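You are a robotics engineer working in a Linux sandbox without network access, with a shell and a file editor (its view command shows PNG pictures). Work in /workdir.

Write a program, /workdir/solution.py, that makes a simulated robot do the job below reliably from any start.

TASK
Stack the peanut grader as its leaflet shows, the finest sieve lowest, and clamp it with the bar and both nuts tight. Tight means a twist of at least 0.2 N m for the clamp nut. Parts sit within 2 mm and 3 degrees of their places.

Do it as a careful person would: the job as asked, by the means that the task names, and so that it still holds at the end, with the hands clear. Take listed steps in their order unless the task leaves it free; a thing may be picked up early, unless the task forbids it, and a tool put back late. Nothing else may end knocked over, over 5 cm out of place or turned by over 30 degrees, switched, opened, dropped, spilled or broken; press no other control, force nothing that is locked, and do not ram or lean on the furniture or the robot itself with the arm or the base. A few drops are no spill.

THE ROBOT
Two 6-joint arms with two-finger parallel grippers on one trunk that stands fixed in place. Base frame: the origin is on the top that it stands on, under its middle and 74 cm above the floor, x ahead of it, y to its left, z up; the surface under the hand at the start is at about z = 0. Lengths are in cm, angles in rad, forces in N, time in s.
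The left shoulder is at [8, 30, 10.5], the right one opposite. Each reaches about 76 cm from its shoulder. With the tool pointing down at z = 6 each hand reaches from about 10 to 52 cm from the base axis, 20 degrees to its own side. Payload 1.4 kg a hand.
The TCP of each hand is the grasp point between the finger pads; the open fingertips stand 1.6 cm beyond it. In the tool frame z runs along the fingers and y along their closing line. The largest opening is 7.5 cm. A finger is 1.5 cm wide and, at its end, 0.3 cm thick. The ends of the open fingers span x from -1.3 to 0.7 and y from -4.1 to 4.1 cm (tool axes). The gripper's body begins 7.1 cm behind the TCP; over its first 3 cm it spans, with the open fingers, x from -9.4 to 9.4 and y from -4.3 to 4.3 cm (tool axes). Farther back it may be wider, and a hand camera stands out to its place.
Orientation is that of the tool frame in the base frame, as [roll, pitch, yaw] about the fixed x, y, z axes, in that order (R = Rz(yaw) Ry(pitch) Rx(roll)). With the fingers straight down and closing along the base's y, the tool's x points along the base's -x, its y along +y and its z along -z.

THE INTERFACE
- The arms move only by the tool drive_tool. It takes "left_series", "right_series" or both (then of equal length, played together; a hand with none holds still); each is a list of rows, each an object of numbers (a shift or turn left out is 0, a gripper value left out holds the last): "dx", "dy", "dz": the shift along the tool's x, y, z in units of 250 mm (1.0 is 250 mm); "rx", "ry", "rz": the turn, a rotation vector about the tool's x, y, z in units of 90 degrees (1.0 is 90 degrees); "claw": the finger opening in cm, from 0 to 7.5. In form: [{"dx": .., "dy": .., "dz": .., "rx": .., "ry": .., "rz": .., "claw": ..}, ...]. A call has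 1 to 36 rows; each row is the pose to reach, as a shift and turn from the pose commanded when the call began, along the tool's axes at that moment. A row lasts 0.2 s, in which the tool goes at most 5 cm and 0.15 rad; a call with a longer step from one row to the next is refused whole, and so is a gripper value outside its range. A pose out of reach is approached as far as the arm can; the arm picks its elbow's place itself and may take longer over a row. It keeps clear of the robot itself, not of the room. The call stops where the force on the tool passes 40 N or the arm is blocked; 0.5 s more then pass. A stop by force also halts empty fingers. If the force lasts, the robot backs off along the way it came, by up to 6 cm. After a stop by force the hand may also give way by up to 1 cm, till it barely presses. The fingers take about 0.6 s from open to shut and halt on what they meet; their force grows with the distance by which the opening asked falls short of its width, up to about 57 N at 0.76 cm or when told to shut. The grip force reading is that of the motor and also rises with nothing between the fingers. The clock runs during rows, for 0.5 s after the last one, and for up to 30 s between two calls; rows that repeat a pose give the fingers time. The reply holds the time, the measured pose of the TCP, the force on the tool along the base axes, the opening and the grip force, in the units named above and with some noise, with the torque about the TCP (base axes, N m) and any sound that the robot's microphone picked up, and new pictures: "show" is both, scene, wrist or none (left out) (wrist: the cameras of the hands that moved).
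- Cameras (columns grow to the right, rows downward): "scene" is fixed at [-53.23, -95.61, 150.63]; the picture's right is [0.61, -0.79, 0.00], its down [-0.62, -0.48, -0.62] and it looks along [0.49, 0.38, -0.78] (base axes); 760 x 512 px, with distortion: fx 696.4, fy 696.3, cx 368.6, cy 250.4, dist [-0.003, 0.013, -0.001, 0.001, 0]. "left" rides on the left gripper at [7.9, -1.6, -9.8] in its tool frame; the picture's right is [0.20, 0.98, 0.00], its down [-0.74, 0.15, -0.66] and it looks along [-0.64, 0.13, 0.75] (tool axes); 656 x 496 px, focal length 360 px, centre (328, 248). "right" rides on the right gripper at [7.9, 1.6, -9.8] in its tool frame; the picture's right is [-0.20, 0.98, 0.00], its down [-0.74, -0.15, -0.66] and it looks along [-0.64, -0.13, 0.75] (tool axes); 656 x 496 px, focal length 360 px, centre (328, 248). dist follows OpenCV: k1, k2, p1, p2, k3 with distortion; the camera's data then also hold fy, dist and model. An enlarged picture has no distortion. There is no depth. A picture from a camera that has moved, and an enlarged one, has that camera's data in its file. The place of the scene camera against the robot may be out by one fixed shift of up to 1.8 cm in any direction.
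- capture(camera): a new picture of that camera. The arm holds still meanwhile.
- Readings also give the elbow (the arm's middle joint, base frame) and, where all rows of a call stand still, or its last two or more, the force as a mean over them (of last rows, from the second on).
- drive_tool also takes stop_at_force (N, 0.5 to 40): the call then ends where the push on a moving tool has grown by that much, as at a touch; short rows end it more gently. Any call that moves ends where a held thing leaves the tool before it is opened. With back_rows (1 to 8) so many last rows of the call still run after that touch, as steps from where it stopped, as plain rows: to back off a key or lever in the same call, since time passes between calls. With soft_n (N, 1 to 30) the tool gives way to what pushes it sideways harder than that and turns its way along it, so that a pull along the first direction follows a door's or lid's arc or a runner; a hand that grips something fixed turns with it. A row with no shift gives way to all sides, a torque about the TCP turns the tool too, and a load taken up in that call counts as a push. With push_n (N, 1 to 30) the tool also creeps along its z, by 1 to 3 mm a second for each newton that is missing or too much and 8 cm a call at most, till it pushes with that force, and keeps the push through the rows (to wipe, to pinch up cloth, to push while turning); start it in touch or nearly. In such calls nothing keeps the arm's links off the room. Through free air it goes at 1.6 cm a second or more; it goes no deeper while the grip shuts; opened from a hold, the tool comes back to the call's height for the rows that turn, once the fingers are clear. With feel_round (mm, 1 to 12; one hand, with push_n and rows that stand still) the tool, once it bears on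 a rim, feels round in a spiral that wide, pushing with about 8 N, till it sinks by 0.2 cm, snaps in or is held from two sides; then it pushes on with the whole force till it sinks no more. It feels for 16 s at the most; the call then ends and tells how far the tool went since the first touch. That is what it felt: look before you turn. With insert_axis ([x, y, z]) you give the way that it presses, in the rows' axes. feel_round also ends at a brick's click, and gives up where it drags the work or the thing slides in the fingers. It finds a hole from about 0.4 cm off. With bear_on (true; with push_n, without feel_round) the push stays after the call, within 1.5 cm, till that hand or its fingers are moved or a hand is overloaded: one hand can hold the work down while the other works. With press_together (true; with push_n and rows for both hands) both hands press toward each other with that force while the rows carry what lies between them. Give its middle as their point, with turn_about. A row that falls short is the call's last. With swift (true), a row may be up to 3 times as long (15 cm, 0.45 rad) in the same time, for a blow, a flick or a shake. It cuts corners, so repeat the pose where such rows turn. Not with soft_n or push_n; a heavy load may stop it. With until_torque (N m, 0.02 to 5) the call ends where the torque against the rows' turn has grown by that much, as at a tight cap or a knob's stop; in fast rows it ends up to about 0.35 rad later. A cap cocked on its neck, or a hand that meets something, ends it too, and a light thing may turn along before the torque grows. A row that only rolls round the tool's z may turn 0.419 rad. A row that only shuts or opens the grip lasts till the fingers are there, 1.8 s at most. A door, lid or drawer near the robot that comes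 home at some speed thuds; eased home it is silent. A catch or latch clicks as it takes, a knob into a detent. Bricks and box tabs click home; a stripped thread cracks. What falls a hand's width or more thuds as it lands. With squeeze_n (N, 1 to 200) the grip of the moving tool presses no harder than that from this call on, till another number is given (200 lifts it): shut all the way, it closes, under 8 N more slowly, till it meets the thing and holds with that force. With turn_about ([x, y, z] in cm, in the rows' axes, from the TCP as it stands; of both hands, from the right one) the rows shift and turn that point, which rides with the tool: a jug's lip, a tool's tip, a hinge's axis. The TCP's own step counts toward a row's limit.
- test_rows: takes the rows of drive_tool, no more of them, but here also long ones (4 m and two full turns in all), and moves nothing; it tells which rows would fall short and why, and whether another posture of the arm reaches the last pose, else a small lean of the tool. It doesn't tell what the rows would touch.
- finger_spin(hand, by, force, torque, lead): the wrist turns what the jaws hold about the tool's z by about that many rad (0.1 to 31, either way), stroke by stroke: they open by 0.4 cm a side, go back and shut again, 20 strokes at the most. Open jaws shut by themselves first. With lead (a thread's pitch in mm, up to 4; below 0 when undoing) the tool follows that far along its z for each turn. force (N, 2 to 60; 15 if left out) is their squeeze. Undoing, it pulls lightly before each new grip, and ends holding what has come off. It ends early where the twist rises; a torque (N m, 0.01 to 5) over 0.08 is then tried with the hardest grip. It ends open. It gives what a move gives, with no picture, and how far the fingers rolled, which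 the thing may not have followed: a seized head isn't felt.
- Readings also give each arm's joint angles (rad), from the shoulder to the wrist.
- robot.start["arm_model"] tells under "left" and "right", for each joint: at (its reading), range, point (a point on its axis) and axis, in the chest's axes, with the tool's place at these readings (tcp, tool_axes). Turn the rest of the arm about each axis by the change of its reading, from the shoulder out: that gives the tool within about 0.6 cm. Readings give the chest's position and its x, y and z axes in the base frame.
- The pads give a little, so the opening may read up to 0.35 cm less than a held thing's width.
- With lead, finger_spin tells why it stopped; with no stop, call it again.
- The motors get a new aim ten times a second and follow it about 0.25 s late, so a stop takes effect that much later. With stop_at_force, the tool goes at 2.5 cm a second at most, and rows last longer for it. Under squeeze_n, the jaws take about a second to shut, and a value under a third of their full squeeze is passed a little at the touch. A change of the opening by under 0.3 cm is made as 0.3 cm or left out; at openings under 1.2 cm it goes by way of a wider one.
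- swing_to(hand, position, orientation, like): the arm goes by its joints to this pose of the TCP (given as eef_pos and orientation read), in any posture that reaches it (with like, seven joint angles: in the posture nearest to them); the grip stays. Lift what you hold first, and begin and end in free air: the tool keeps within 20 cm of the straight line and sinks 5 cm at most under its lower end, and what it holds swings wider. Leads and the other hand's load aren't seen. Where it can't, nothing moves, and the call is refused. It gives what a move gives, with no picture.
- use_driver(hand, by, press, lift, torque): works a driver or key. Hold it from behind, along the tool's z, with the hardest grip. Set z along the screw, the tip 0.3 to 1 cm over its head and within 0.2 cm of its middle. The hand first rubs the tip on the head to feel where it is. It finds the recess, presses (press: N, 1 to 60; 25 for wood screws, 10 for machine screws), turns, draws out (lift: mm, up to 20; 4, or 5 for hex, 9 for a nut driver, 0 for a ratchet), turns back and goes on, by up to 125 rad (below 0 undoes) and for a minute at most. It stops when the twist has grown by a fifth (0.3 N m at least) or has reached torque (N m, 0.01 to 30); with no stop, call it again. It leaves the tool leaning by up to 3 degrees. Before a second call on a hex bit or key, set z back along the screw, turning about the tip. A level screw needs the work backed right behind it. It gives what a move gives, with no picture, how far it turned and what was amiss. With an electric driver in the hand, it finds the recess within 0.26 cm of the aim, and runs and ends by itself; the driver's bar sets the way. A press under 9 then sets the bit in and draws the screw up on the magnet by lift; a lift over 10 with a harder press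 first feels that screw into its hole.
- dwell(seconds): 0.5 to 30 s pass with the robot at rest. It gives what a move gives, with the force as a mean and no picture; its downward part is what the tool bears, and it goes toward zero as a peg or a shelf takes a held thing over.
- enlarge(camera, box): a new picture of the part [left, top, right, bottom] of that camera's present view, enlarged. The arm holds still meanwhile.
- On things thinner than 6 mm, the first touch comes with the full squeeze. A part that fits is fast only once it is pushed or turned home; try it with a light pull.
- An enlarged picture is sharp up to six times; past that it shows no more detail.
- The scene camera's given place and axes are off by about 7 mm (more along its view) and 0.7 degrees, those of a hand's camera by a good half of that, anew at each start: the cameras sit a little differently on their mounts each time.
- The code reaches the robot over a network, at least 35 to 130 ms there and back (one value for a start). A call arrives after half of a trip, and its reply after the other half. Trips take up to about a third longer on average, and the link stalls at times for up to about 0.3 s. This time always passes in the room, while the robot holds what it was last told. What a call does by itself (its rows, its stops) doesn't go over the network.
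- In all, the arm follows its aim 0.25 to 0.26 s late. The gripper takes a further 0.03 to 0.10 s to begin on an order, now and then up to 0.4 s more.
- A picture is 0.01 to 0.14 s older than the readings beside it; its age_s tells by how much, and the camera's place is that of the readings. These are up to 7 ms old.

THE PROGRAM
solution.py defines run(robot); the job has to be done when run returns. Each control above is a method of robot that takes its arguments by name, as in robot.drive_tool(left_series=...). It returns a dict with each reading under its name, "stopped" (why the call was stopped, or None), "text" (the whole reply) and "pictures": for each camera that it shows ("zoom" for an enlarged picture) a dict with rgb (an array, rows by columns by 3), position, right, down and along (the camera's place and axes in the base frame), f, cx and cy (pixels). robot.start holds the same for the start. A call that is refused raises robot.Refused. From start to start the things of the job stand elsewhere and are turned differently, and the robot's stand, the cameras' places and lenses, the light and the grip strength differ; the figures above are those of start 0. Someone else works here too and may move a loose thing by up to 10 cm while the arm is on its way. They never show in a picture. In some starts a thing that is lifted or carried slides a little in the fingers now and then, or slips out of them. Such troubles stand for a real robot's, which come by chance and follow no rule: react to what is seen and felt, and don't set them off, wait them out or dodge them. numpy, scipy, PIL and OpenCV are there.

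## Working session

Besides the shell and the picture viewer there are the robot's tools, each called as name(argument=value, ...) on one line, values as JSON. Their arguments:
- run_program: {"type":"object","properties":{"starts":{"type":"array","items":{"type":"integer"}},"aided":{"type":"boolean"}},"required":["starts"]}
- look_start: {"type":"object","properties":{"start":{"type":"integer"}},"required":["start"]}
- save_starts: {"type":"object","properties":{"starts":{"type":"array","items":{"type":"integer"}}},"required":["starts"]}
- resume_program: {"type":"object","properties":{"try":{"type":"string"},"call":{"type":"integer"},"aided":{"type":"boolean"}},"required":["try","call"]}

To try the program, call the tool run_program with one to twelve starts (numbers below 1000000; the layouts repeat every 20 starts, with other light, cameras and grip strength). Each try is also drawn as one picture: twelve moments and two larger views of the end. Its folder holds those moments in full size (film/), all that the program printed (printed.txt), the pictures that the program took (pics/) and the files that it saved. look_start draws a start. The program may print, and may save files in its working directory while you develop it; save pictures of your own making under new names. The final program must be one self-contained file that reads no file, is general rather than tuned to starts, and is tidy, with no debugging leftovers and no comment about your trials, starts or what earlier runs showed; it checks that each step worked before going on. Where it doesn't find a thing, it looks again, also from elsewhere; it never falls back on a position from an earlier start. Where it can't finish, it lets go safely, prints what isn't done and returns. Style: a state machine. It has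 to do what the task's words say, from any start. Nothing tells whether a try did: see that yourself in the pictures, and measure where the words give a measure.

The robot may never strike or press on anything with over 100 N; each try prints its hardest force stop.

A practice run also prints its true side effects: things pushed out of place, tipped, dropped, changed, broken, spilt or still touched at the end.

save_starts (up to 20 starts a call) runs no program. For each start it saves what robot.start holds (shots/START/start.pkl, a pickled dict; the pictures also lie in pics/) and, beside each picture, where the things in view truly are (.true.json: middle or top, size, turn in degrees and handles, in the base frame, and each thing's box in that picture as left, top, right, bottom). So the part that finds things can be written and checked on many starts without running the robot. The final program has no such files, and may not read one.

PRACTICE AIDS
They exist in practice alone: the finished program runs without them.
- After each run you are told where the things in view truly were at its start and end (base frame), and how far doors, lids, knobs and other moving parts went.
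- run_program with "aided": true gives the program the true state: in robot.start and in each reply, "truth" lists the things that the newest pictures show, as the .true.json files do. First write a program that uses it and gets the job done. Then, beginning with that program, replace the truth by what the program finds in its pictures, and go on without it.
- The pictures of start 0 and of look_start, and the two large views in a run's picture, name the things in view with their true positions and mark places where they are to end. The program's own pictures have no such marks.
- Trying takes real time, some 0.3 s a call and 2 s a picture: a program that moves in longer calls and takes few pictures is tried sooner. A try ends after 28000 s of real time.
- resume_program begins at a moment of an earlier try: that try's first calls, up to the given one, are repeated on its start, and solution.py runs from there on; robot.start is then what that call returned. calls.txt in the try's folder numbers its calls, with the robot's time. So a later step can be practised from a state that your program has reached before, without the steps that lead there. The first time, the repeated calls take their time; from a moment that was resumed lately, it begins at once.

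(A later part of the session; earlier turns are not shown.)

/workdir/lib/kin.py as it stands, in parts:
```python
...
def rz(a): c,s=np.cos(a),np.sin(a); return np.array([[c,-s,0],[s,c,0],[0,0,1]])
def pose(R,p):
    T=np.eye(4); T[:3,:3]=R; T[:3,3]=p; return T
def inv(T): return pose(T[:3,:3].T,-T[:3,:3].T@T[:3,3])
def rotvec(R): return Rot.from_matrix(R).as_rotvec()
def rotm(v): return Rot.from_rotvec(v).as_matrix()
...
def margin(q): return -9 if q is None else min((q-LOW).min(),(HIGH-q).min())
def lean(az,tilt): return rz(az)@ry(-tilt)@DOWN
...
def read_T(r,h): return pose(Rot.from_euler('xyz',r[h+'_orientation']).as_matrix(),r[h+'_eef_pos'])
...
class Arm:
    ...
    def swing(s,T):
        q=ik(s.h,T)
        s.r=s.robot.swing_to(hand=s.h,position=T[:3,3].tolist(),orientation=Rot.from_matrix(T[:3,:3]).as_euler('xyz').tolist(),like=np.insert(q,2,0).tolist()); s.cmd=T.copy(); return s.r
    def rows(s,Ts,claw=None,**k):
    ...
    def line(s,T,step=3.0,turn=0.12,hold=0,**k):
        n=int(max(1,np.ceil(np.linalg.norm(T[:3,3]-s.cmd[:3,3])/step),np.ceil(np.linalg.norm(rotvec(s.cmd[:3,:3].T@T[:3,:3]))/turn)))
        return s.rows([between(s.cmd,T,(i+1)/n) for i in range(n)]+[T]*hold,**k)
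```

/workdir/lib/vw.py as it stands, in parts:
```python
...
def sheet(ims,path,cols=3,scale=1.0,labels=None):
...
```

View /workdir/view/a.png

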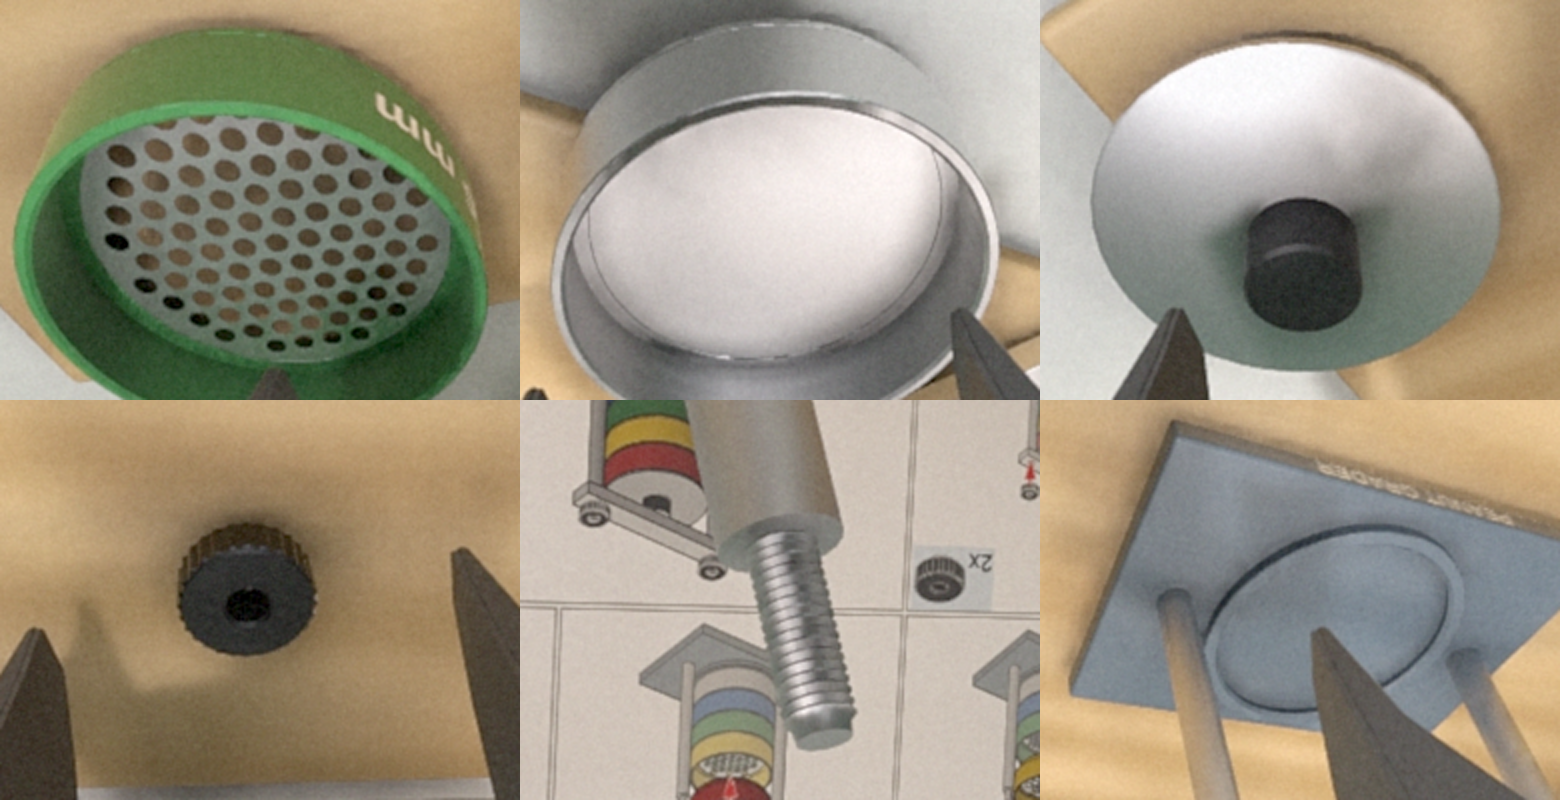

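```bash
cd /workdir/lib; cat > vis0.py <<'EOF'
import numpy as np, cv2
from kin import *
def apply(T,P): return P@T[:3,:3].T+T[:3,3]
def cam_pose(c): 
    U,_,V=np.linalg.svd(np.column_stack([c['right'],c['down'],c['along']])); return pose(U@V,c['position'])
def circle(x,r,z,n=48):
    a=(np.arange(n)+.5)*2*np.pi/n; c,s=np.cos(a),np.sin(a)
    return np.column_stack([x+r*c,r*s,np.full(n,z),-s,c,0*a])
def segment(a,b,n=12):
    a,b=np.array(a,float),np.array(b,float); t=(np.arange(n)[:,None]+.5)/n
    return np.hstack([a+t*(b-a),np.tile((b-a)/np.linalg.norm(b-a),(n,1))])
def rect(hx,hy,z,nx=16,ny=12):
    return np.vstack([segment([-hx,s*hy,z],[hx,s*hy,z],nx) for s in(1,-1)]+[segment([s*hx,-hy,z],[s*hx,hy,z],ny) for s in (1,-1)])
def flanks(eye,x,r,z0,z1,n):
    d=eye[:2]-[x,0]; a=np.arctan2(d[1],d[0]); b=np.arccos(min(1,r/np.linalg.norm(d)))
    return np.vstack([segment([x+r*np.cos(k),r*np.sin(k),z0],[x+r*np.cos(k),r*np.sin(k),z1],n) for k in (a-b,a+b)])
def hidden(solids,P,eye,eps=0.04):
    D=eye-P; D=np.where(np.abs(D)<1e-9,1e-9,D); out=np.zeros(len(P),bool)
    def span(k,lo,hi):
        a,b=(lo-P[:,k])/D[:,k],(hi-P[:,k])/D[:,k]; return np.minimum(a,b),np.maximum(a,b)
    for s in solids:
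        a,b=span(2,s[-2]+eps,s[-1]-eps); a=np.maximum(a,0); b=np.minimum(b,1)
        if len(s)==4:
            for k in (0,1):
                u,v=span(k,-s[k]+eps,s[k]-eps); a=np.maximum(a,u); b=np.minimum(b,v)
            out|=a<b
        else:
            Q=P[:,:2]-[s[0],0]; A=(D[:,:2]**2).sum(1); B=(Q*D[:,:2]).sum(1); C=(Q*Q).sum(1)
            w=np.sqrt(np.maximum(B*B-A*(C-(s[2]-eps)**2),0)); a=np.maximum(a,(-B-w)/A); b=np.minimum(b,(-B+w)/A)
            out|=(a<b)&(np.maximum(A*a*a+2*B*a,A*b*b+2*B*b)+C>(s[1]+eps)**2*(s[1]>0))
    return out
def finger_hulls(op):
    H=[]
    for s in (1,-1):
        g=op/2
        tip=[(x,s*(g+y),z) for x0,x1,y1,z in((0.65,-0.5,0.3,1.65),(0.65,-4.2,1.3,-2.0)) for x in(x0,x1) for y in(0,y1)]
        mid=[(x,s*(g+y),z) for x0,x1,y1,z in((0.65,-4.2,1.3,-2.0),(0.65,-7,2.7,-3.8),(0.65,-9.4,2.7,-4.5),(0.65,-9.4,2.7,-6.5)) for x in(x0,x1) for y in(0,y1)]
        H+=[np.array(tip),np.array(mid)]
    w=max(4.3,op/2+2.7)
    H.append(np.array([(x,y,z) for x in(0.65,-9.4) for y in(-w,w) for z in(-5.3,-7.5)]))
    return H
class Shot:
    def __init__(s,c,T=None,mount=None,op=None,pad=10):
        s.rgb=c['rgb']; s.f,s.c=c['f'],np.array([c['cx'],c['cy']]); s.T=cam_pose(c) if T is None else T
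        im=cv2.GaussianBlur(np.log(s.rgb.astype(np.float32)+20),(0,0),0.9)
        s.gx=cv2.Scharr(im,-1,1,0)/32; s.gy=cv2.Scharr(im,-1,0,1)/32
        s.free=np.ones(s.rgb.shape[:2],np.uint8)
        if mount is not None:
            for H in finger_hulls(op):
                cv2.fillConvexPoly(s.free,cv2.convexHull(s.pix(apply(inv(mount),H)).astype(np.int32)),0)
            s.free=cv2.erode(s.free,np.ones((2*pad+1,)*2,np.uint8))
    def pix(s,P): return s.c-0.5+s.f*P[...,:2]/np.maximum(P[...,2:3],0.5)
    def project(s,C,E):
        P=apply(C,E[:,:3]); uv=s.pix(P); t=s.pix(P+0.01*E[:,3:6]@C[:3,:3].T)-uv
        t/=np.linalg.norm(t,axis=1,keepdims=True)+1e-12
        return P,uv,t[:,::-1]*[1,-1]
    def open(s,uv):
        h,w=s.free.shape; u=np.round(uv).astype(int); ok=(u[:,0]>2)&(u[:,0]<w-3)&(u[:,1]>2)&(u[:,1]<h-3)
        return ok&(s.free[np.clip(u[:,1],0,h-1),np.clip(u[:,0],0,w-1)]>0)
    def profile(s,uv,n,off):
        m=(uv[:,None]+n[:,None]*off[None,:,None]).astype(np.float32)
        gx,gy=(cv2.remap(g,m,None,cv2.INTER_LINEAR) for g in (s.gx,s.gy))
        a=np.linalg.norm(gx*n[:,None,:1]+gy*n[:,None,1:],axis=2); b=np.linalg.norm(gx*n[:,None,1:]-gy*n[:,None,:1],axis=2)
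        return np.maximum(a-1.5*b,0),a
    def match(s,uv,n,reach,floor=0.015):
        off=np.arange(-reach-1,reach+1.01,0.5); e,a=s.profile(uv,n,off)
        pk=np.zeros_like(e); pk[:,1:-1]=e[:,1:-1]*(a[:,1:-1]>=a[:,2:])*(a[:,1:-1]>a[:,:-2])
        sc=pk/(pk+0.05)*np.exp(-0.5*(off/reach)**2*2); k=np.clip(sc.argmax(1),2,len(off)-3); i=np.arange(len(k))
        l,m,r=a[i,k-2],a[i,k],a[i,k+2]; d=off[k]+np.clip(0.5*(r-l)/np.maximum(2*m-l-r,1e-6),-.5,.5)
        w=pk[i,k]; return d,np.where(w>floor,w/(w+0.05),0)
    def shifts(s,uv,n,reach,step=2,blur=1.5):
        ang=np.round(np.arctan2(n[:,1],n[:,0])/np.pi*12).astype(int)%12; R=reach
        if not hasattr(s,'maps'):
            s.maps=[]
            for k in range(12):
                c,d=np.cos(k*np.pi/12),np.sin(k*np.pi/12)
                e=np.maximum(np.linalg.norm(s.gx*c+s.gy*d,axis=2)-1.5*np.linalg.norm(s.gx*d-s.gy*c,axis=2),0)
                e=cv2.dilate((e/(e+0.05)).astype(np.float32),np.ones((3,3)))*s.free
                s.maps.append(np.pad(cv2.GaussianBlur(e,(0,0),blur),200))
        u=np.round(uv).astype(int)+200; S=0
        for (x,y),k in zip(u,ang): S=S+s.maps[k][y-R:y+R+1:step,x-R:x+R+1:step]
        j=np.unravel_index(np.argmax(S),S.shape); return S[j]/len(u),np.array([j[1],j[0]])*step-R
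EOF
cat > ba.py <<'EOF'
import pickle,sys,json
from vis0 import *; from vw import *
from scipy.optimize import least_squares
np.set_printoptions(precision=2,suppress=True,linewidth=200)
L=pickle.load(open('../runs/004_start4/log.pkl','rb'))
DIM=dict(plate=1.0,ri=4.75,ro=5.15,rh=0.4,px=7.3,pr=0.7,sh=17.6,sr=0.4,wi=4.7,wb=0.4,lz=0.7,kr=1.2,hx=7.3,hr=0.5,nh=0.4)
def shape(kind,d,eye):
    if kind=='stand':
        E=[rect(9.5,6.25,d['plate']),rect(9.5,6.25,0),circle(0,d['ri'],d['plate']+d['rh']),circle(0,d['ro'],d['plate']+d['rh']),circle(0,d['ri'],d['plate']),circle(0,d['ro'],d['plate'])]
        S=[(9.5,6.25,0,d['plate']),(0,d['ri'],d['ro'],d['plate']-.1,d['plate']+d['rh'])]
        for x in(d['px'],-d['px']):
            E+=[flanks(eye,x,d['pr'],d['plate'],d['sh'],16),flanks(eye,x,d['sr'],d['sh'],20.1,4),circle(x,d['pr'],d['sh'],12),circle(x,d['pr'],d['plate'],12)]
            S+=[(x,0,d['pr'],0,d['sh']),(x,0,d['sr'],0,20.3)]
    elif kind=='sieve':
        E=[circle(0,5,3.4),circle(0,d['wi'],3.4),circle(0,5,d['wb']),flanks(eye,0,5,d['wb'],3.4,5)]; S=[(0,d['wi'],5,d['wb'],3.4),(0,0,4.7,0,0.5)]
    elif kind=='lid':
        E=[circle(0,5,d['lz']),circle(0,d['kr'],2.8,20),circle(0,d['kr'],d['lz'],20),flanks(eye,0,d['kr'],d['lz'],2.8,5)]; S=[(0,0,5,0.4,d['lz']),(0,0,d['kr'],0,2.8)]
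    elif kind=='nut':
        E=[circle(0,1.38,1.4,20),circle(0,1.38,0,20),circle(0,d['nh'],1.4,8),flanks(eye,0,1.38,0,1.4,3)]; S=[(0,d['nh'],1.38,0,1.4)]
    elif kind=='bar':
        E=[rect(8.6,1.2,1.2,20,4),rect(8.6,1.2,0,20,4),circle(d['hx'],d['hr'],1.2,10),circle(-d['hx'],d['hr'],1.2,10)]; S=[(8.6,1.2,0,1.2)]
    elif kind=='board':
        E=[rect(38,17,1.2,70,34)]; S=[(38,17,0,1.2)]
    return np.vstack(E),S
def P(x,y,z,yaw=0): return pose(rz(np.radians(yaw)),[x,y,z])
OBJ=[('board',P(37,0,0,-90)),('stand',P(37,0,1.2,-90)),('sieve',P(20.8,-17.5,1.2)),('sieve',P(51.4,30,1.2)),('sieve',P(49.5,-29.6,1.2)),('sieve',P(21.8,16.5,1.2)),('sieve',P(36,28.2,1.2)),('lid',P(26.7,-35.6,1.2)),('nut',P(21.9,30.2,1.2)),('nut',P(46.2,-16.4,1.2))]
def edges(T,d,OBJ=OBJ):
    Es=[];Ss=[]
    for k,O in OBJ:
        E,S=shape(k,d,apply(inv(O),T[:3,3])); Es.append(np.hstack([apply(O,E[:,:3]),E[:,3:]@O[:3,:3].T])); Ss.append((O,S))
    return np.vstack(Es),Ss
def visible(s,T,d,OBJ=OBJ):
    E,Ss=edges(T,d,OBJ); Pc,uv,n=s.project(inv(T),E); ok=s.open(uv)&(Pc[:,2]>2)
    for O,S in Ss: ok&=~hidden(S,apply(inv(O),E[:,:3]),apply(inv(O),T[:3,3]))
    return E,ok,uv,n
def tw(x): return pose(rotm(x[3:]),x[:3])
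def fit(s,T,d,reaches,OBJ=OBJ,T0=None):
    for reach in reaches:
        E,ok,uv,n=visible(s,T,d,OBJ); E,uv,n=E[ok],uv[ok],n[ok]; dd,w=s.match(uv,n,reach); tgt=(uv*n).sum(1)+dd
        def res(x):
            r=np.sqrt(w)*((s.pix(apply(inv(T@tw(x)),E[:,:3]))*n).sum(1)-tgt)
            return np.r_[r,x[:3]*1.0]
        T=T@tw(least_squares(res,np.zeros(6),loss='cauchy',f_scale=max(0.6,reach/4),x_scale=[1,1,1,.05,.05,.05]).x)
    return T,(np.sum(w*(np.abs(dd)<1))/len(w),len(w))
def draw(s,T,d,OBJ=OBJ):
    im=(255*(s.rgb/255.)**0.7).astype(np.uint8).copy(); E,ok,uv,n=visible(s,T,d,OBJ)
    for p in uv[ok]: cv2.circle(im,tuple(np.round(p*16).astype(int)),14,(255,0,255),-1,cv2.LINE_AA,4)
    return im
def acquire(s,T0,d,OBJ=OBJ):
    c=[]
    for roll in (-.05,0,.05):
      for off in [(0,0,0),(1,0,0),(-1,0,0),(0,1,0),(0,-1,0),(0,0,1),(0,0,-1)]:
        T=T0@pose(rz(roll),np.array(off)*0.9); E,ok,uv,n=visible(s,T,d,OBJ); sc,sh=s.shifts(uv[ok],n[ok],60)
        c.append((sc,T@pose(rotm(np.array([sh[1],-sh[0],0])/s.f*0.9),[0,0,0])))
    c.sort(key=lambda a:-a[0]); r=[fit(s,T,d,[16,12,8,8,5,3,2,2],OBJ) for sc,T in c[:3]]
    return max(r,key=lambda a:a[1][0]*a[1][1])
if __name__=='__main__':
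    ims=[];out=[]
    for l in L:
        if l['box'] or l['n'] in(24,26,27,29,31): continue
        T0=cam_pose(l['pic']); M=inv(l['T'])@T0; s=Shot(l['pic'],mount=M,op=l['open'])
        T,sc=acquire(s,T0,DIM); Tt=T@inv(M)
        print(l['n'],l['hand'],np.array(sc),'dpos',Tt[:3,3]-l['T'][:3,3],'drot tool',np.degrees(rotvec(l['T'][:3,:3].T@Tt[:3,:3])))
        ims.append(draw(s,T,DIM)); out.append((l,T,sc))
    pickle.dump(out,open('ba.pkl','wb'))
    sheet([ims[i] for i in (1,6,8,13,14,21)],'../view/a.png',3,0.8)
EOF
time python3 ba.py
```

```text
0 right [  0.6 143. ] dpos [0.36 0.17 0.14] drot tool [-1.82 -0.45  4.65]
1 right [  0.58 171.  ] dpos [0.34 0.16 0.08] drot tool [-1.73 -0.66  4.71]
2 right [  0.45 132.  ] dpos [ 0.2   0.25 -0.23] drot tool [-1.37 -2.12  4.04]
3 right [  0.42 114.  ] dpos [ 0.28  0.19 -0.29] drot tool [-1.3  -1.75  3.94]
4 right [  0.45 191.  ] dpos [ 0.08  0.41 -0.23] drot tool [-1.5  -1.71  3.95]
5 right [  0.46 100.  ] dpos [ 0.91 -0.17 -0.39] drot tool [-3.73  0.81  5.35]
6 right [  0.45 146.  ] dpos [ 0.49  0.08 -0.17] drot tool [-2.23 -1.31  5.15]
7 right [  0.43 172.  ] dpos [-0.03  0.13 -0.11] drot tool [-2.85 -2.36  4.13]
8 right [  0.35 382.  ] dpos [-0.05  0.49  0.08] drot tool [-1.35  0.06  4.51]
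9 right [ 0.49 81.  ] dpos [-0.02  0.43 -0.77] drot tool [-2.38 -0.45  4.74]
10 right [ 0.53 98.  ] dpos [-0.18  0.32 -0.63] drot tool [-1.41 -1.1   4.3 ]
11 right [  0.43 215.  ] dpos [-0.16  0.57 -0.29] drot tool [-1.62 -1.03  4.42]
12 right [  0.46 234.  ] dpos [-0.24  0.59 -0.45] drot tool [-1.01 -0.41  4.23]
13 right [  0.4 430. ] dpos [-0.29  0.38 -0.36] drot tool [-1.48 -1.57  3.86]
14 right [  0.42 611.  ] dpos [ 0.12  0.14 -0.17] drot tool [-1.86 -1.08  4.21]
16 left [  0.59 139.  ] dpos [-0.84 -0.59 -0.11] drot tool [ 0.55  0.   -1.9 ]
17 left [  0.54 170.  ] dpos [-0.65 -0.38  0.  ] drot tool [ 0.91  0.35 -2.18]
18 left [  0.52 140.  ] dpos [-0.51 -0.54 -0.03] drot tool [ 1.35  0.28 -1.5 ]
19 left [  0.57 240.  ] dpos [-0.91 -0.01 -0.04] drot tool [ 0.49 -0.51 -2.25]
20 left [  0.47 343.  ] dpos [-0.94 -0.06 -0.42] drot tool [-0.59  1.06 -2.18]
21 left [  0.44 426.  ] dpos [-0.9   0.36 -0.7 ] drot tool [ 0.26 -0.15 -1.49]
22 left [  0.37 494.  ] dpos [-1.05  0.3  -1.08] drot tool [ 0.76 -0.21 -1.52]
23 left [  0.35 562.  ] dpos [-0.33  0.75 -0.94] drot tool [ 0.94 -0.22 -2.07]
25 right [  0.41 257.  ] dpos [-0.41  0.15 -0.01] drot tool [-1.47 -1.05  5.04]
28 left [  0.34 568.  ] dpos [-0.41  0.76 -0.95] drot tool [ 0.55 -0.09 -1.76]
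30 right [  0.42 368.  ] dpos [ 0.31  0.4  -0.31] drot tool [-1.59  0.54  4.25]
real	0m15.135s
user	0m14.979s
sys	0m0.312s
```

View /workdir/view/a.png

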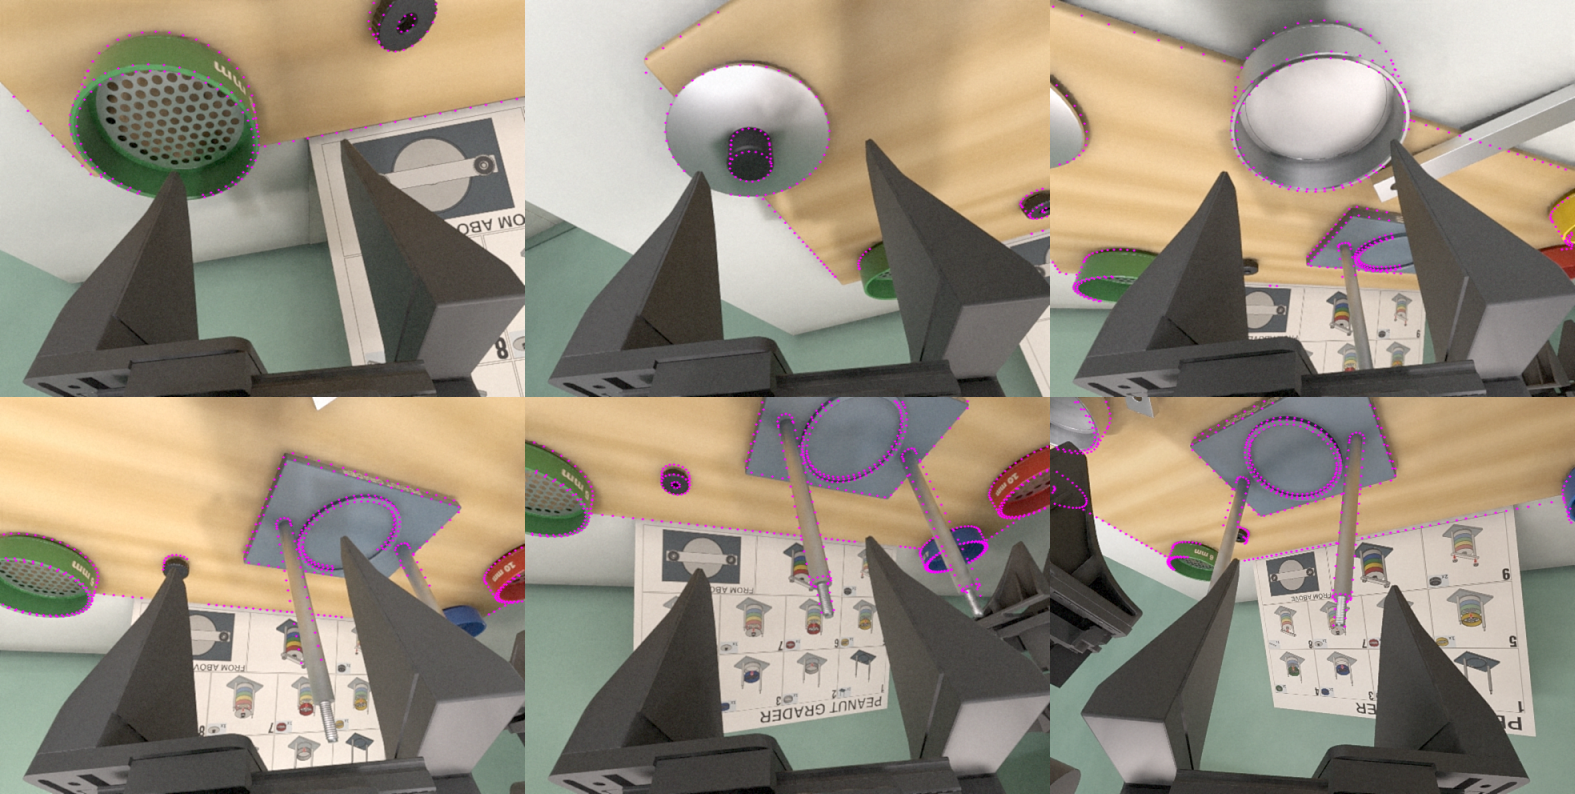

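```bash
cd /workdir/lib; cat > ba2.py <<'EOF'
from ba import *
out=pickle.load(open('ba.pkl','rb'))
S=[Shot(l['pic'],mount=inv(l['T'])@cam_pose(l['pic']),op=l['open']) for l,_,_ in out]; Ts=[T for _,T,_ in out]
d=dict(DIM); d.update(px=7.0,pr=0.65,plate=1.2); keys=[k for k in d if k not in('hx','hr')]
O=list(OBJ)
for it,reach in enumerate([6,6,4,4,3,3,2,2,2,1.5,1.5]):
    nd=len(keys)+2*(len(O)-1); H=np.eye(nd)*20; g=np.zeros(nd); 
    def pert(x):
        dd=dict(d); 
        for k,v in zip(keys,x): dd[k]+=v
        return dd,[O[0]]+[(k,pose(np.eye(3),[*x[len(keys)+2*i:len(keys)+2*i+2],0])@T) for i,(k,T) in enumerate(O[1:])]
    tot=[]
    for i,s in enumerate(S):
        Ts[i],sc=fit(s,Ts[i],d,[reach],O); T=Ts[i]; tot.append(sc[0])
        E,ok,uv,n=visible(s,T,d,O); uv,n=uv[ok],n[ok]; dd,w=s.match(uv,n,reach); w=w/(1+(dd/max(.6,reach/3))**2)
        f=lambda T,E:(s.pix(apply(inv(T),E[ok,:3]))*n).sum(1); f0=f(T,E)
        A=np.array([(f(T@tw(e*1e-4),E)-f0)/1e-4 for e in np.eye(6)]).T
        B=np.array([(f(T,edges(T,*pert(e*1e-4))[0])-f0)/1e-4 for e in np.eye(nd)]).T
        K=np.linalg.inv(A.T@(w[:,None]*A)+np.eye(6)); X=B.T@(w[:,None]*A)
        H+=B.T@(w[:,None]*B)-X@K@X.T; g+=B.T@(w*dd)-X@K@A.T@(w*dd)
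    d,O=pert(np.linalg.solve(H,g)); print(reach,round(np.mean(tot),3),{k:round(float(d[k]),2) for k in keys})
print([ (k,T[:2,3]) for k,T in O])
pickle.dump(([(l,T) for (l,_,_),T in zip(out,Ts)],d,O),open('ba2.pkl','wb'))
cr=lambda i,x,y:draw(S[i],Ts[i],d,O)[y:y+200,x:x+260]
sheet([cr(1,80,30),cr(8,210,20),cr(6,150,60),cr(14,290,0),cr(14,310,130),cr(13,290,60)],'../view/a.png',3,2.0)
for (l,_,_),T in zip(out,Ts):
    Tt=T@inv(cam_pose(l['pic']))@l['T']
    print(l['n'],l['hand'],'dpos',Tt[:3,3]-l['T'][:3,3],'drot tool',np.degrees(rotvec(l['T'][:3,:3].T@Tt[:3,:3])),'dq',np.degrees(ik(l['hand'],Tt)-l['q']),'cmd',np.degrees(ik(l['hand'],l['cmd'])-l['q']))
EOF
time python3 ba2.py
```

```text
6 0.424 {'plate': 1.25, 'ri': 4.84, 'ro': 5.14, 'rh': 0.35, 'px': 7.04, 'pr': 0.68, 'sh': 17.87, 'sr': 0.33, 'wi': 4.73, 'wb': 0.4, 'lz': 0.84, 'kr': 1.29, 'nh': 0.43}
6 0.381 {'plate': 1.29, 'ri': 4.91, 'ro': 5.13, 'rh': 0.33, 'px': 7.05, 'pr': 0.68, 'sh': 18.05, 'sr': 0.31, 'wi': 4.74, 'wb': 0.42, 'lz': 0.91, 'kr': 1.34, 'nh': 0.44}
4 0.454 {'plate': 1.31, 'ri': 4.94, 'ro': 5.12, 'rh': 0.32, 'px': 7.05, 'pr': 0.68, 'sh': 18.11, 'sr': 0.31, 'wi': 4.74, 'wb': 0.43, 'lz': 0.93, 'kr': 1.35, 'nh': 0.44}
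4 0.503 {'plate': 1.33, 'ri': 4.96, 'ro': 5.11, 'rh': 0.32, 'px': 7.05, 'pr': 0.68, 'sh': 18.16, 'sr': 0.29, 'wi': 4.74, 'wb': 0.45, 'lz': 0.95, 'kr': 1.35, 'nh': 0.44}
3 0.519 {'plate': 1.34, 'ri': 4.97, 'ro': 5.11, 'rh': 0.32, 'px': 7.05, 'pr': 0.68, 'sh': 18.19, 'sr': 0.28, 'wi': 4.73, 'wb': 0.47, 'lz': 0.96, 'kr': 1.36, 'nh': 0.44}
3 0.536 {'plate': 1.36, 'ri': 4.98, 'ro': 5.1, 'rh': 0.31, 'px': 7.05, 'pr': 0.68, 'sh': 18.22, 'sr': 0.26, 'wi': 4.73, 'wb': 0.48, 'lz': 0.97, 'kr': 1.36, 'nh': 0.44}
2 0.544 {'plate': 1.37, 'ri': 4.98, 'ro': 5.1, 'rh': 0.32, 'px': 7.05, 'pr': 0.68, 'sh': 18.22, 'sr': 0.25, 'wi': 4.72, 'wb': 0.49, 'lz': 0.97, 'kr': 1.36, 'nh': 0.43}
2 0.549 {'plate': 1.37, 'ri': 4.98, 'ro': 5.1, 'rh': 0.32, 'px': 7.05, 'pr': 0.68, 'sh': 18.23, 'sr': 0.24, 'wi': 4.72, 'wb': 0.5, 'lz': 0.98, 'kr': 1.36, 'nh': 0.43}
2 0.556 {'plate': 1.38, 'ri': 4.99, 'ro': 5.1, 'rh': 0.32, 'px': 7.05, 'pr': 0.68, 'sh': 18.24, 'sr': 0.24, 'wi': 4.72, 'wb': 0.5, 'lz': 0.98, 'kr': 1.36, 'nh': 0.43}
1.5 0.557 {'plate': 1.38, 'ri': 4.99, 'ro': 5.1, 'rh': 0.32, 'px': 7.06, 'pr': 0.69, 'sh': 18.24, 'sr': 0.23, 'wi': 4.71, 'wb': 0.51, 'lz': 0.98, 'kr': 1.36, 'nh': 0.43}
1.5 0.555 {'plate': 1.38, 'ri': 4.99, 'ro': 5.1, 'rh': 0.32, 'px': 7.06, 'pr': 0.69, 'sh': 18.24, 'sr': 0.23, 'wi': 4.71, 'wb': 0.51, 'lz': 0.99, 'kr': 1.36, 'nh': 0.43}
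[('board', array([37.,  0.])), ('stand', array([37.05,  0.04])), ('sieve', array([ 20.78, -17.51])), ('sieve', array([51.45, 30.19])), ('sieve', array([ 49.66, -29.67])), ('sieve', array([21.78, 16.67])), ('sieve', array([36.01, 28.38])), ('lid', array([ 26.67, -35.65])), ('nut', array([21.88, 30.37])), ('nut', array([ 46.27, -16.42]))]
0 right dpos [0.5  0.07 0.17] drot tool [-2.27 -0.15  4.15] dq [-1.15  1.18 -2.08  0.77 -2.49  3.06] cmd [-0.16  1.07 -0.71 -1.75  0.79  0.11]
1 right dpos [0.47 0.09 0.14] drot tool [-2.06 -0.21  4.38] dq [-1.23  0.97 -1.79  0.52 -2.29  3.27] cmd [ 0.09  1.15 -1.    1.34  0.79  0.17]
2 right dpos [ 0.32  0.22 -0.03] drot tool [-2.   -0.59  4.64] dq [-1.12  0.37 -0.34 -0.5  -2.12  3.51] cmd [-0.07  1.83 -2.36  1.93  0.62  0.17]
3 right dpos [ 0.32  0.18 -0.13] drot tool [-1.58 -0.74  4.81] dq [-0.92  0.21  0.14 -0.96 -1.59  3.77] cmd [ 0.18  1.33 -1.63 -0.08  0.68  0.17]
4 right dpos [0.25 0.39 0.02] drot tool [-2.05 -0.78  4.28] dq [-0.91 -0.04  0.06 -0.86 -2.12  3.36] cmd [-0.46 -0.54  0.37 -0.05  0.62  0.17]
5 right dpos [ 0.64  0.17 -0.19] drot tool [-1.53 -1.91  4.4 ] dq [-0.88 -0.51  0.49 -1.85 -1.35  3.6 ] cmd [-0.41 -1.87  1.41  1.55  0.62 -0.97]
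6 right dpos [0.48 0.03 0.13] drot tool [-2.29 -0.8   4.89] dq [-2.56  0.12 -0.31 -0.59 -2.73  2.35] cmd [ 0.54 -1.18  1.23 -1.3   0.27 -0.69]
7 right dpos [-0.07  0.14 -0.1 ] drot tool [-2.54 -2.39  4.31] dq [-1.97 -2.19  1.76 -2.02 -2.17  2.34] cmd [ 0.39  1.19 -1.7   1.6  -0.53 -0.29]
8 right dpos [-0.08  0.42  0.04] drot tool [-1.51 -0.8   4.42] dq [-1.27 -0.43  0.24 -0.68 -1.76  3.2 ] cmd [-0.06 -0.56  0.97 -1.51 -0.7  -0.52]
9 right dpos [-0.04  0.41 -0.7 ] drot tool [-2.56 -0.64  4.71] dq [-1.41  0.18  1.13 -2.08 -2.28  3.33] cmd [ 0.27  1.82 -2.28  1.67 -0.53 -0.97]
10 right dpos [-0.2   0.3  -0.62] drot tool [-1.55 -1.45  4.16] dq [-0.74 -0.78  2.29 -2.87 -1.42  3.45] cmd [-0.43 -1.17  0.72 -1.4  -0.53 -0.8 ]
11 right dpos [-0.17  0.53 -0.24] drot tool [-1.78 -1.26  4.45] dq [-0.64 -0.53  1.   -1.88 -1.71  3.96] cmd [-0.93 -1.03 -1.88  1.51 -0.41 -0.69]
12 right dpos [-0.2   0.4  -0.13] drot tool [-1.86 -0.97  4.16] dq [-0.59 -0.78  1.09 -1.36 -1.82  3.61] cmd [-0.32 -0.83 -2.33  0.15  0.1  -0.29]
13 right dpos [-0.03  0.51  0.15] drot tool [-1.9  -0.57  4.27] dq [-0.87  0.03 -0.24 -0.43 -2.11  3.4 ] cmd [-0.4  -0.68 -0.82  0.68 -0.01 -0.4 ]
14 right dpos [0.07 0.37 0.31] drot tool [-1.77 -0.44  4.55] dq [-1.15  0.32 -0.93  0.09 -2.28  3.5 ] cmd [ 0.37 -0.37 -1.87  1.63 -0.01 -0.4 ]
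16 left dpos [-0.79 -0.3  -0.15] drot tool [ 1.47 -0.07 -1.32] dq [-0.28 -2.12  3.67 -1.57 -1.57  0.99] cmd [-0.52  1.15 -0.75 -1.29  0.91 -0.92]
17 left dpos [-0.7  -0.12 -0.01] drot tool [ 1.72 -0.45 -2.16] dq [-0.83 -2.01  2.66 -1.13 -1.71  1.37] cmd [ 0.61 -1.4   0.37  1.24  1.02 -0.29]
18 left dpos [-0.57 -0.34 -0.04] drot tool [ 1.66 -0.43 -1.41] dq [-0.55 -1.67  1.47 -0.33 -1.62  0.84] cmd [-0.57 -1.18  0.8   0.74  0.91 -0.4 ]
19 left dpos [-0.94  0.17 -0.03] drot tool [ 0.45 -0.59 -2.26] dq [ 0.4  -2.37  2.39 -0.64 -0.48  2.64] cmd [ 1.22  0.49 -0.63  0.83  0.91  0.  ]
20 left dpos [-1.07  0.29 -0.26] drot tool [ 0.01 -0.21 -2.08] dq [ 0.57 -2.24  3.13 -1.01  0.05  2.61] cmd [ 0.61  1.04 -0.98 -1.19  1.02 -0.11]
21 left dpos [-1.1   0.24 -0.34] drot tool [ 0.04  0.23 -1.8 ] dq [ 0.75 -2.07  2.87 -0.56  0.23  2.53] cmd [ 0.39 -1.18 -0.88 -1.01  1.02 -0.11]
22 left dpos [-1.06  0.05 -0.34] drot tool [ 0.2   0.41 -1.56] dq [ 0.97 -1.69  2.32 -0.2   0.16  2.38] cmd [-0.47 -0.94 -1.47  1.32  0.62 -0.11]
23 left dpos [-0.65  0.73 -0.67] drot tool [-0.17  0.21 -1.5 ] dq [-0.41 -2.17  2.51 -0.11  0.15  1.02] cmd [ 0.72  0.36  0.67 -1.34 -0.99 -0.38]
25 right dpos [-0.5   0.29 -0.18] drot tool [-1.19 -1.4   4.9 ] dq [-0.39 -0.15  0.34 -0.73 -1.68  4.53] cmd [ 0.59  0.76 -1.15  1.23 -0.81 -0.67]
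28 left dpos [-0.66  0.66 -0.7 ] drot tool [-0.24  0.21 -1.45] dq [-0.18 -2.16  2.6  -0.33  0.34  1.2 ] cmd [ 0.72  0.36  0.67 -1.34 -0.99 -0.38]
30 right dpos [ 0.18  0.45 -0.01] drot tool [-1.75 -0.16  4.37] dq [-0.67 -0.68  0.76 -1.31 -1.16  3.67] cmd [-0.16 -1.42  1.03  0.88 -0.81  1.1 ]
real	0m17.147s
user	0m17.032s
sys	0m0.304s
```

View /workdir/view/a.png

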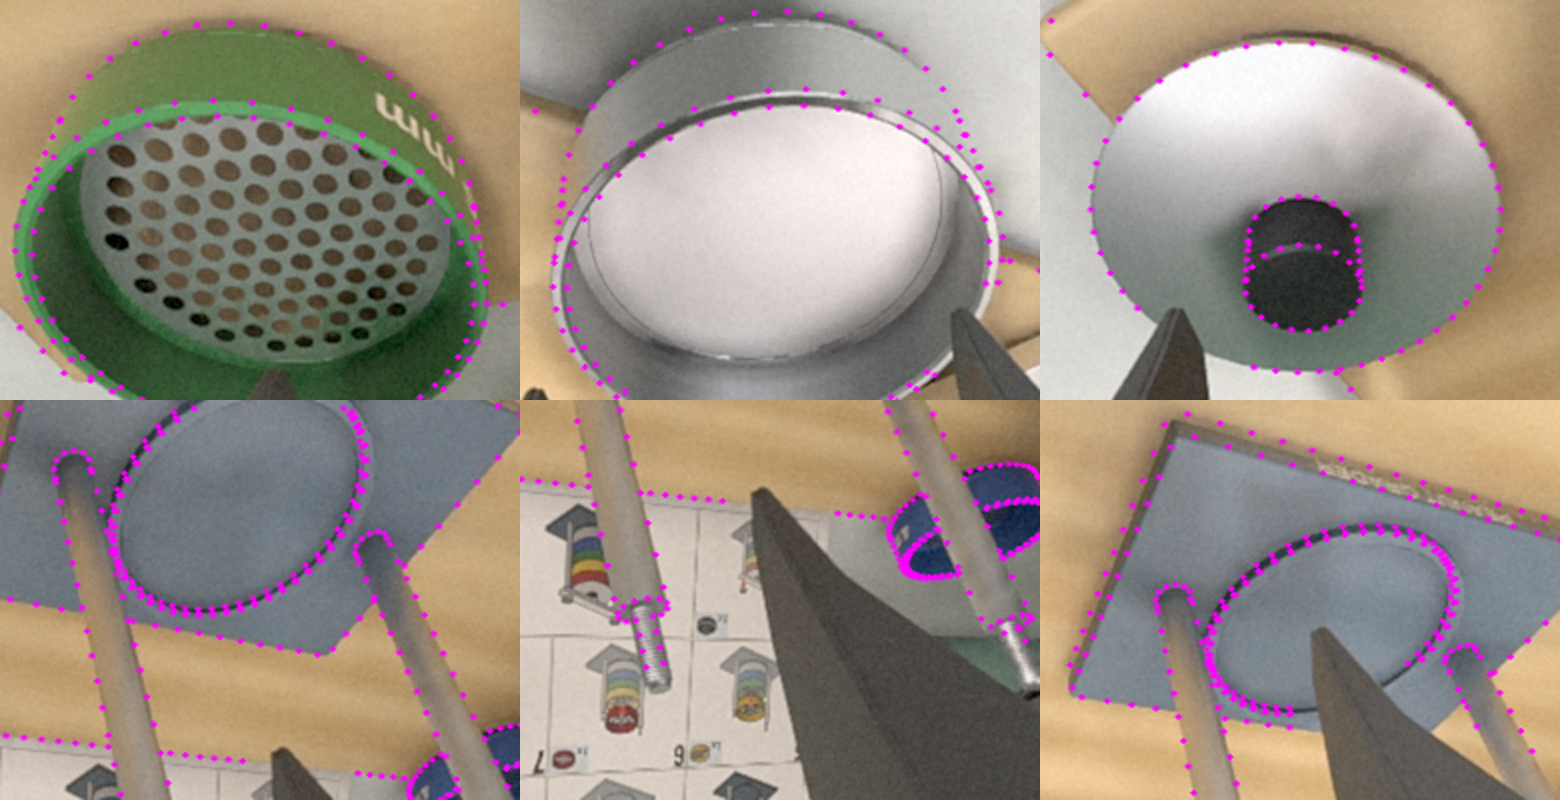

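```bash
cd /workdir; cat > lib/ex.py <<'EOF'
import pickle
from vis0 import *
np.set_printoptions(precision=2,suppress=True,linewidth=200)
BAND=np.array([0.007,0.02,0.023,0.028,0.018,0.017])
class Ex:
    def __init__(s,robot,dq):
        s.robot=robot; s.A={h:Arm(robot,h) for h in SIDE}; s.log=[]; s.dq={h:np.radians(dq[h]) for h in dq}
        s.M={h:inv(read_T(robot.start,h))@cam_pose(robot.start['pictures'][h]) for h in SIDE if h in robot.start['pictures']}
    def true(s,h): return fk(h,s.A[h].q+s.dq[h])
    def snap(s,h,at=None,size=None):
        a=s.A[h]; box=None
        if at is not None:
            P=apply(inv(s.true(h)@s.M[h]),np.array(at,float)); u=np.array([328,248])+360.1*P[:2]/P[2]; w=min(327,max(55,360*size/2/P[2])); e=np.array([w,w*496/656])
            u=np.clip(u,e,[656,496]-e); box=[float(x) for x in np.r_[u-e,u+e]]
        r=s.robot.capture(camera=h) if box is None else s.robot.enlarge(camera=h,box=box)
        p=r['pictures'][h if box is None else 'zoom']
        s.log.append(dict(hand=h,pic=p,q=a.q,T=a.T,cmd=a.cmd,box=box,open=a.r[h+'_opening'],n=len(s.log),truth=r.get('truth')))
        return r
    def go(s,h,p,tilt,az=None,fine=0,**k):
        if az is None: az=np.arctan2(p[1]-30*SIDE[h],p[0]-6)
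        return s.to(h,pose(lean(az,np.radians(tilt)),p),fine,**k)
    def to(s,h,T,fine=0,**k):
        a=s.A[h]; q=ik(h,T)-s.dq[h]
        if margin(q)<0.02: print('skip',h,T[:3,3],q); return False
        a.line(fk(h,q+(BAND*np.clip((q-a.q)/0.01,-1,1) if fine else 0)),hold=1,**k)
        for i in range(fine):
            e=q-a.q; qc=ik(h,a.cmd)
            if np.linalg.norm((jac(h,q)@e)[:3])<0.08 and np.abs(e).max()<0.01: break
            move=np.abs(e)>0.002; same=np.sign(qc-a.q)==np.sign(e)
            qn=np.where(move,np.where(same&(np.abs(qc-a.q)>0.6*BAND),qc+e*0.9,q+0.8*BAND*np.sign(e)),qc)
            a.line(fk(h,qn),hold=1)
        if fine: print('fine',i,s.true(h)[:3,3]-T[:3,3],(q-a.q)*1000)
        return True
    def save(s): pickle.dump(s.log,open('log.pkl','wb'))
DQ4={'right':[-1.05,-0.2,0.3,-0.8,-2.0,3.4],'left':[0.2,-2.1,2.7,-0.6,-0.4,1.9]}
EOF
cat > solution.py <<'EOF'
import sys; sys.path.insert(0,'/workdir/lib')
from ex import *
def run(robot):
    e=Ex(robot,DQ4); R='right';L='left'
    e.go(R,[34,-25,14],10)
    e.go(R,[29,-5,9],15,az=0.1,claw=0); e.go(R,[27,-2,7],25,az=0.1); e.snap(R); e.snap(R,[33,-5,2],9);  e.snap(R,[33,5,2],9)
    e.go(R,[27,-2,14],10,az=0.1); e.go(R,[29,-2,16],10,az=0.1); e.snap(R); e.snap(R,[37,0,2],18)
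    e.go(R,[28,-8,20],30); e.go(R,[34,-9,22],40,claw=7.5); e.snap(R); e.snap(R,[37,-7,20],5)
    e.go(R,[28,-14,20],30); e.go(R,[24,-18,12],25)
    az=np.arctan2(12.5,14.8); v=np.array([-np.sin(az),np.cos(az),0]); c=np.array([20.8,-17.5,0])-4.85*v
    e.go(R,c+[0,0,8],25,az,claw=2.5,fine=4); e.snap(R); e.go(R,c+[0,0,4.5],25,az,fine=4); e.snap(R)
    a=e.A[R]; a.line(a.cmd,claw=0,hold=3); print(a.r['right_opening'],a.r['right_grasp_force']); e.snap(R)
    e.go(R,c+[0,0,12],25,az); r=e.snap(R); print(a.r['right_opening'],a.r['right_grasp_force'],[t for t in r['truth'] if 'pan' in t['name']],e.true(R)[:3,3])
    e.go(L,[30,22,14],10); e.go(L,[22,4,14],45,az=-1.4);e.go(R,[19,-12,15],25,az=0.2); e.snap(L); e.snap(L,[18,-7,13.5],7); e.snap(L,[18,-4,13],4)
    e.go(R,c+[0,0,8],25,az); e.go(R,c+[0,0,4.5],25,az,fine=2); a.line(a.cmd,claw=2.5,hold=3); e.go(R,c+[0,0,12],25,az)
    e.go(R,[30,-9,18],35,az=0.2,claw=0)
    for x in (33,34,35,36,37,38):
        e.go(R,[x,-7.3+(x-35)*0.1,17],35,az=0.2); r=e.snap(R); print(x,e.true(R)[:3,3],a.r['right_wrist_force'],[t for t in r['truth'] if 'stand' in t['name']])
    e.go(R,[30,-9,18],35,az=0.2)
    e.save()
EOF
```

```text
(no output)
```

run_program(starts=[4], aided=true)

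```text
start 4: the program ran to its end; ended at 58 s after 58 calls; force stops 0; side effects: none; picture: runs/006_start4/film.png
truly, at the start (base frame, cm): grader stand middle [37.0, 0.0, 11.4], turned -90.0 degrees; catch pan middle [20.8, -17.5, 2.9], turned 94.0 degrees; blue sieve middle [51.4, 30.0, 2.9], turned -151.0 degrees; green sieve middle [49.5, -29.6, 2.9], turned -153.0 degrees; yellow sieve middle [21.8, 16.5, 2.9], turned 165.0 degrees; red sieve middle [36.0, 28.2, 2.9], turned -167.0 degrees; grader lid middle [26.7, -35.6, 2.6], turned 82.0 degrees; clamp bar middle [19.8, -4.2, 1.8], turned -43.0 degrees; clamp nut middle [21.9, 30.2, 1.9], turned 135.0 degrees; clamp nut middle [46.2, -16.4, 1.9], turned 38.0 degrees; peanut grader board middle [37.0, 0.0, 0.6], turned -90.0 degrees; peanut grader leaflet middle [64.2, 0.0, 13.3], turned -90.0 degrees
truly, at the end (base frame, cm): grader stand middle [37.0, 0.0, 11.4], turned -90.0 degrees; catch pan middle [20.8, -17.5, 2.9], turned 94.0 degrees; blue sieve middle [51.4, 30.0, 2.9], turned -151.0 degrees; green sieve middle [49.5, -29.6, 2.9], turned -153.0 degrees; yellow sieve middle [21.8, 16.5, 2.9], turned 165.0 degrees; red sieve middle [36.0, 28.2, 2.9], turned -167.0 degrees; grader lid middle [26.7, -35.6, 2.6], turned 82.0 degrees; clamp bar middle [19.8, -4.2, 1.8], turned -43.0 degrees; clamp nut middle [21.9, 30.2, 1.9], turned 135.0 degrees; clamp nut middle [46.2, -16.4, 1.9], turned 38.0 degrees; peanut grader board middle [37.0, 0.0, 0.6], turned -90.0 degrees; new year tray board middle [56.0, -15.3, 62.6], turned -90.0 degrees; peanut grader leaflet middle [64.2, 0.0, 13.3], turned -90.0 degrees
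fine 3 [0.12 0.07 0.35] [-1.77  9.7   5.71 -0.99 -1.81 -1.05]
fine 3 [0.25 0.11 1.95] [  0.23  23.74  62.42 -67.74   0.19  -1.05]
0.0 43.8
0.0 43.6 [{'name': 'catch pan', 'centre': [20.8, -17.5, 2.9], 'size': [10.0, 10.0, 3.4], 'yaw': 94.0, 'tilt': 0, 'foot_top_z': [1.2, 4.6]}] [ 25.74 -20.45  20.92]
fine 1 [-0.29 -0.16  3.26] [   5.23   73.74   88.42 -129.74    5.19    3.95]
33 [34.37 -6.54 32.09] [-3.4, -2.8, -6.5] [{'name': 'grader stand', 'centre': [37.0, 0.0, 11.4], 'size': [19.0, 12.5, 20.3], 'yaw': -90.0, 'tilt': 0, 'foot_top_z': [1.2, 21.5]}]
34 [35.47 -6.58 32.63] [-5.0, -3.4, -8.3] [{'name': 'grader stand', 'centre': [37.0, 0.0, 11.4], 'size': [19.0, 12.5, 20.3], 'yaw': -90.0, 'tilt': 0, 'foot_top_z': [1.2, 21.5]}]
35 [36.52 -6.57 32.88] [-5.1, -4.2, -9.6] [{'name': 'grader stand', 'centre': [37.0, 0.0, 11.4], 'size': [19.0, 12.5, 20.3], 'yaw': -90.0, 'tilt': 0, 'foot_top_z': [1.2, 21.5]}]
36 [37.62 -6.35 33.11] [-4.5, -4.5, -10.0] [{'name': 'grader stand', 'centre': [37.0, 0.0, 11.4], 'size': [19.0, 12.5, 20.3], 'yaw': -90.0, 'tilt': 0, 'foot_top_z': [1.2, 21.5]}]
37 [38.5  -6.34 33.16] [-5.5, -4.7, -9.7] [{'name': 'grader stand', 'centre': [37.0, 0.0, 11.4], 'size': [19.0, 12.5, 20.3], 'yaw': -90.0, 'tilt': 0, 'foot_top_z': [1.2, 21.5]}]
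38 [39.44 -6.18 33.51] [-5.6, -4.1, -8.7] [{'name': 'grader stand', 'centre': [37.0, 0.0, 11.4], 'size': [19.0, 12.5, 20.3], 'yaw': -90.0, 'tilt': 0, 'foot_top_z': [1.2, 21.5]}]
```

```bash
cd /workdir/lib; head -14 ../runs/006_start4/printed.txt | cut -c1-250;  python3 -c "
import pickle; from vw import *
L=pickle.load(open('../runs/006_start4/log.pkl','rb'))
g=lambda i:(255*(L[i]['pic']['rgb'][::-1,::-1]/255.)**0.7).astype(np.uint8)
k=[1,2,4,6,9,10,12,13,18]
sheet([g(i) for i in k],'../view/a.png',3,0.8,k)"
```

```text
fine 3 [0.12 0.07 0.35] [-1.77  9.7   5.71 -0.99 -1.81 -1.05]
fine 3 [0.25 0.11 1.95] [  0.23  23.74  62.42 -67.74   0.19  -1.05]
0.0 43.8
0.0 43.6 [{'name': 'catch pan', 'centre': [20.8, -17.5, 2.9], 'size': [10.0, 10.0, 3.4], 'yaw': 94.0, 'tilt': 0, 'foot_top_z': [1.2, 4.6]}] [ 25.74 -20.45  20.92]
fine 1 [-0.29 -0.16  3.26] [   5.23   73.74   88.42 -129.74    5.19    3.95]
33 [34.37 -6.54 32.09] [-3.4, -2.8, -6.5] [{'name': 'grader stand', 'centre': [37.0, 0.0, 11.4], 'size': [19.0, 12.5, 20.3], 'yaw': -90.0, 'tilt': 0, 'foot_top_z': [1.2, 21.5]}]
34 [35.47 -6.58 32.63] [-5.0, -3.4, -8.3] [{'name': 'grader stand', 'centre': [37.0, 0.0, 11.4], 'size': [19.0, 12.5, 20.3], 'yaw': -90.0, 'tilt': 0, 'foot_top_z': [1.2, 21.5]}]
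35 [36.52 -6.57 32.88] [-5.1, -4.2, -9.6] [{'name': 'grader stand', 'centre': [37.0, 0.0, 11.4], 'size': [19.0, 12.5, 20.3], 'yaw': -90.0, 'tilt': 0, 'foot_top_z': [1.2, 21.5]}]
36 [37.62 -6.35 33.11] [-4.5, -4.5, -10.0] [{'name': 'grader stand', 'centre': [37.0, 0.0, 11.4], 'size': [19.0, 12.5, 20.3], 'yaw': -90.0, 'tilt': 0, 'foot_top_z': [1.2, 21.5]}]
37 [38.5  -6.34 33.16] [-5.5, -4.7, -9.7] [{'name': 'grader stand', 'centre': [37.0, 0.0, 11.4], 'size': [19.0, 12.5, 20.3], 'yaw': -90.0, 'tilt': 0, 'foot_top_z': [1.2, 21.5]}]
38 [39.44 -6.18 33.51] [-5.6, -4.1, -8.7] [{'name': 'grader stand', 'centre': [37.0, 0.0, 11.4], 'size': [19.0, 12.5, 20.3], 'yaw': -90.0, 'tilt': 0, 'foot_top_z': [1.2, 21.5]}]
```

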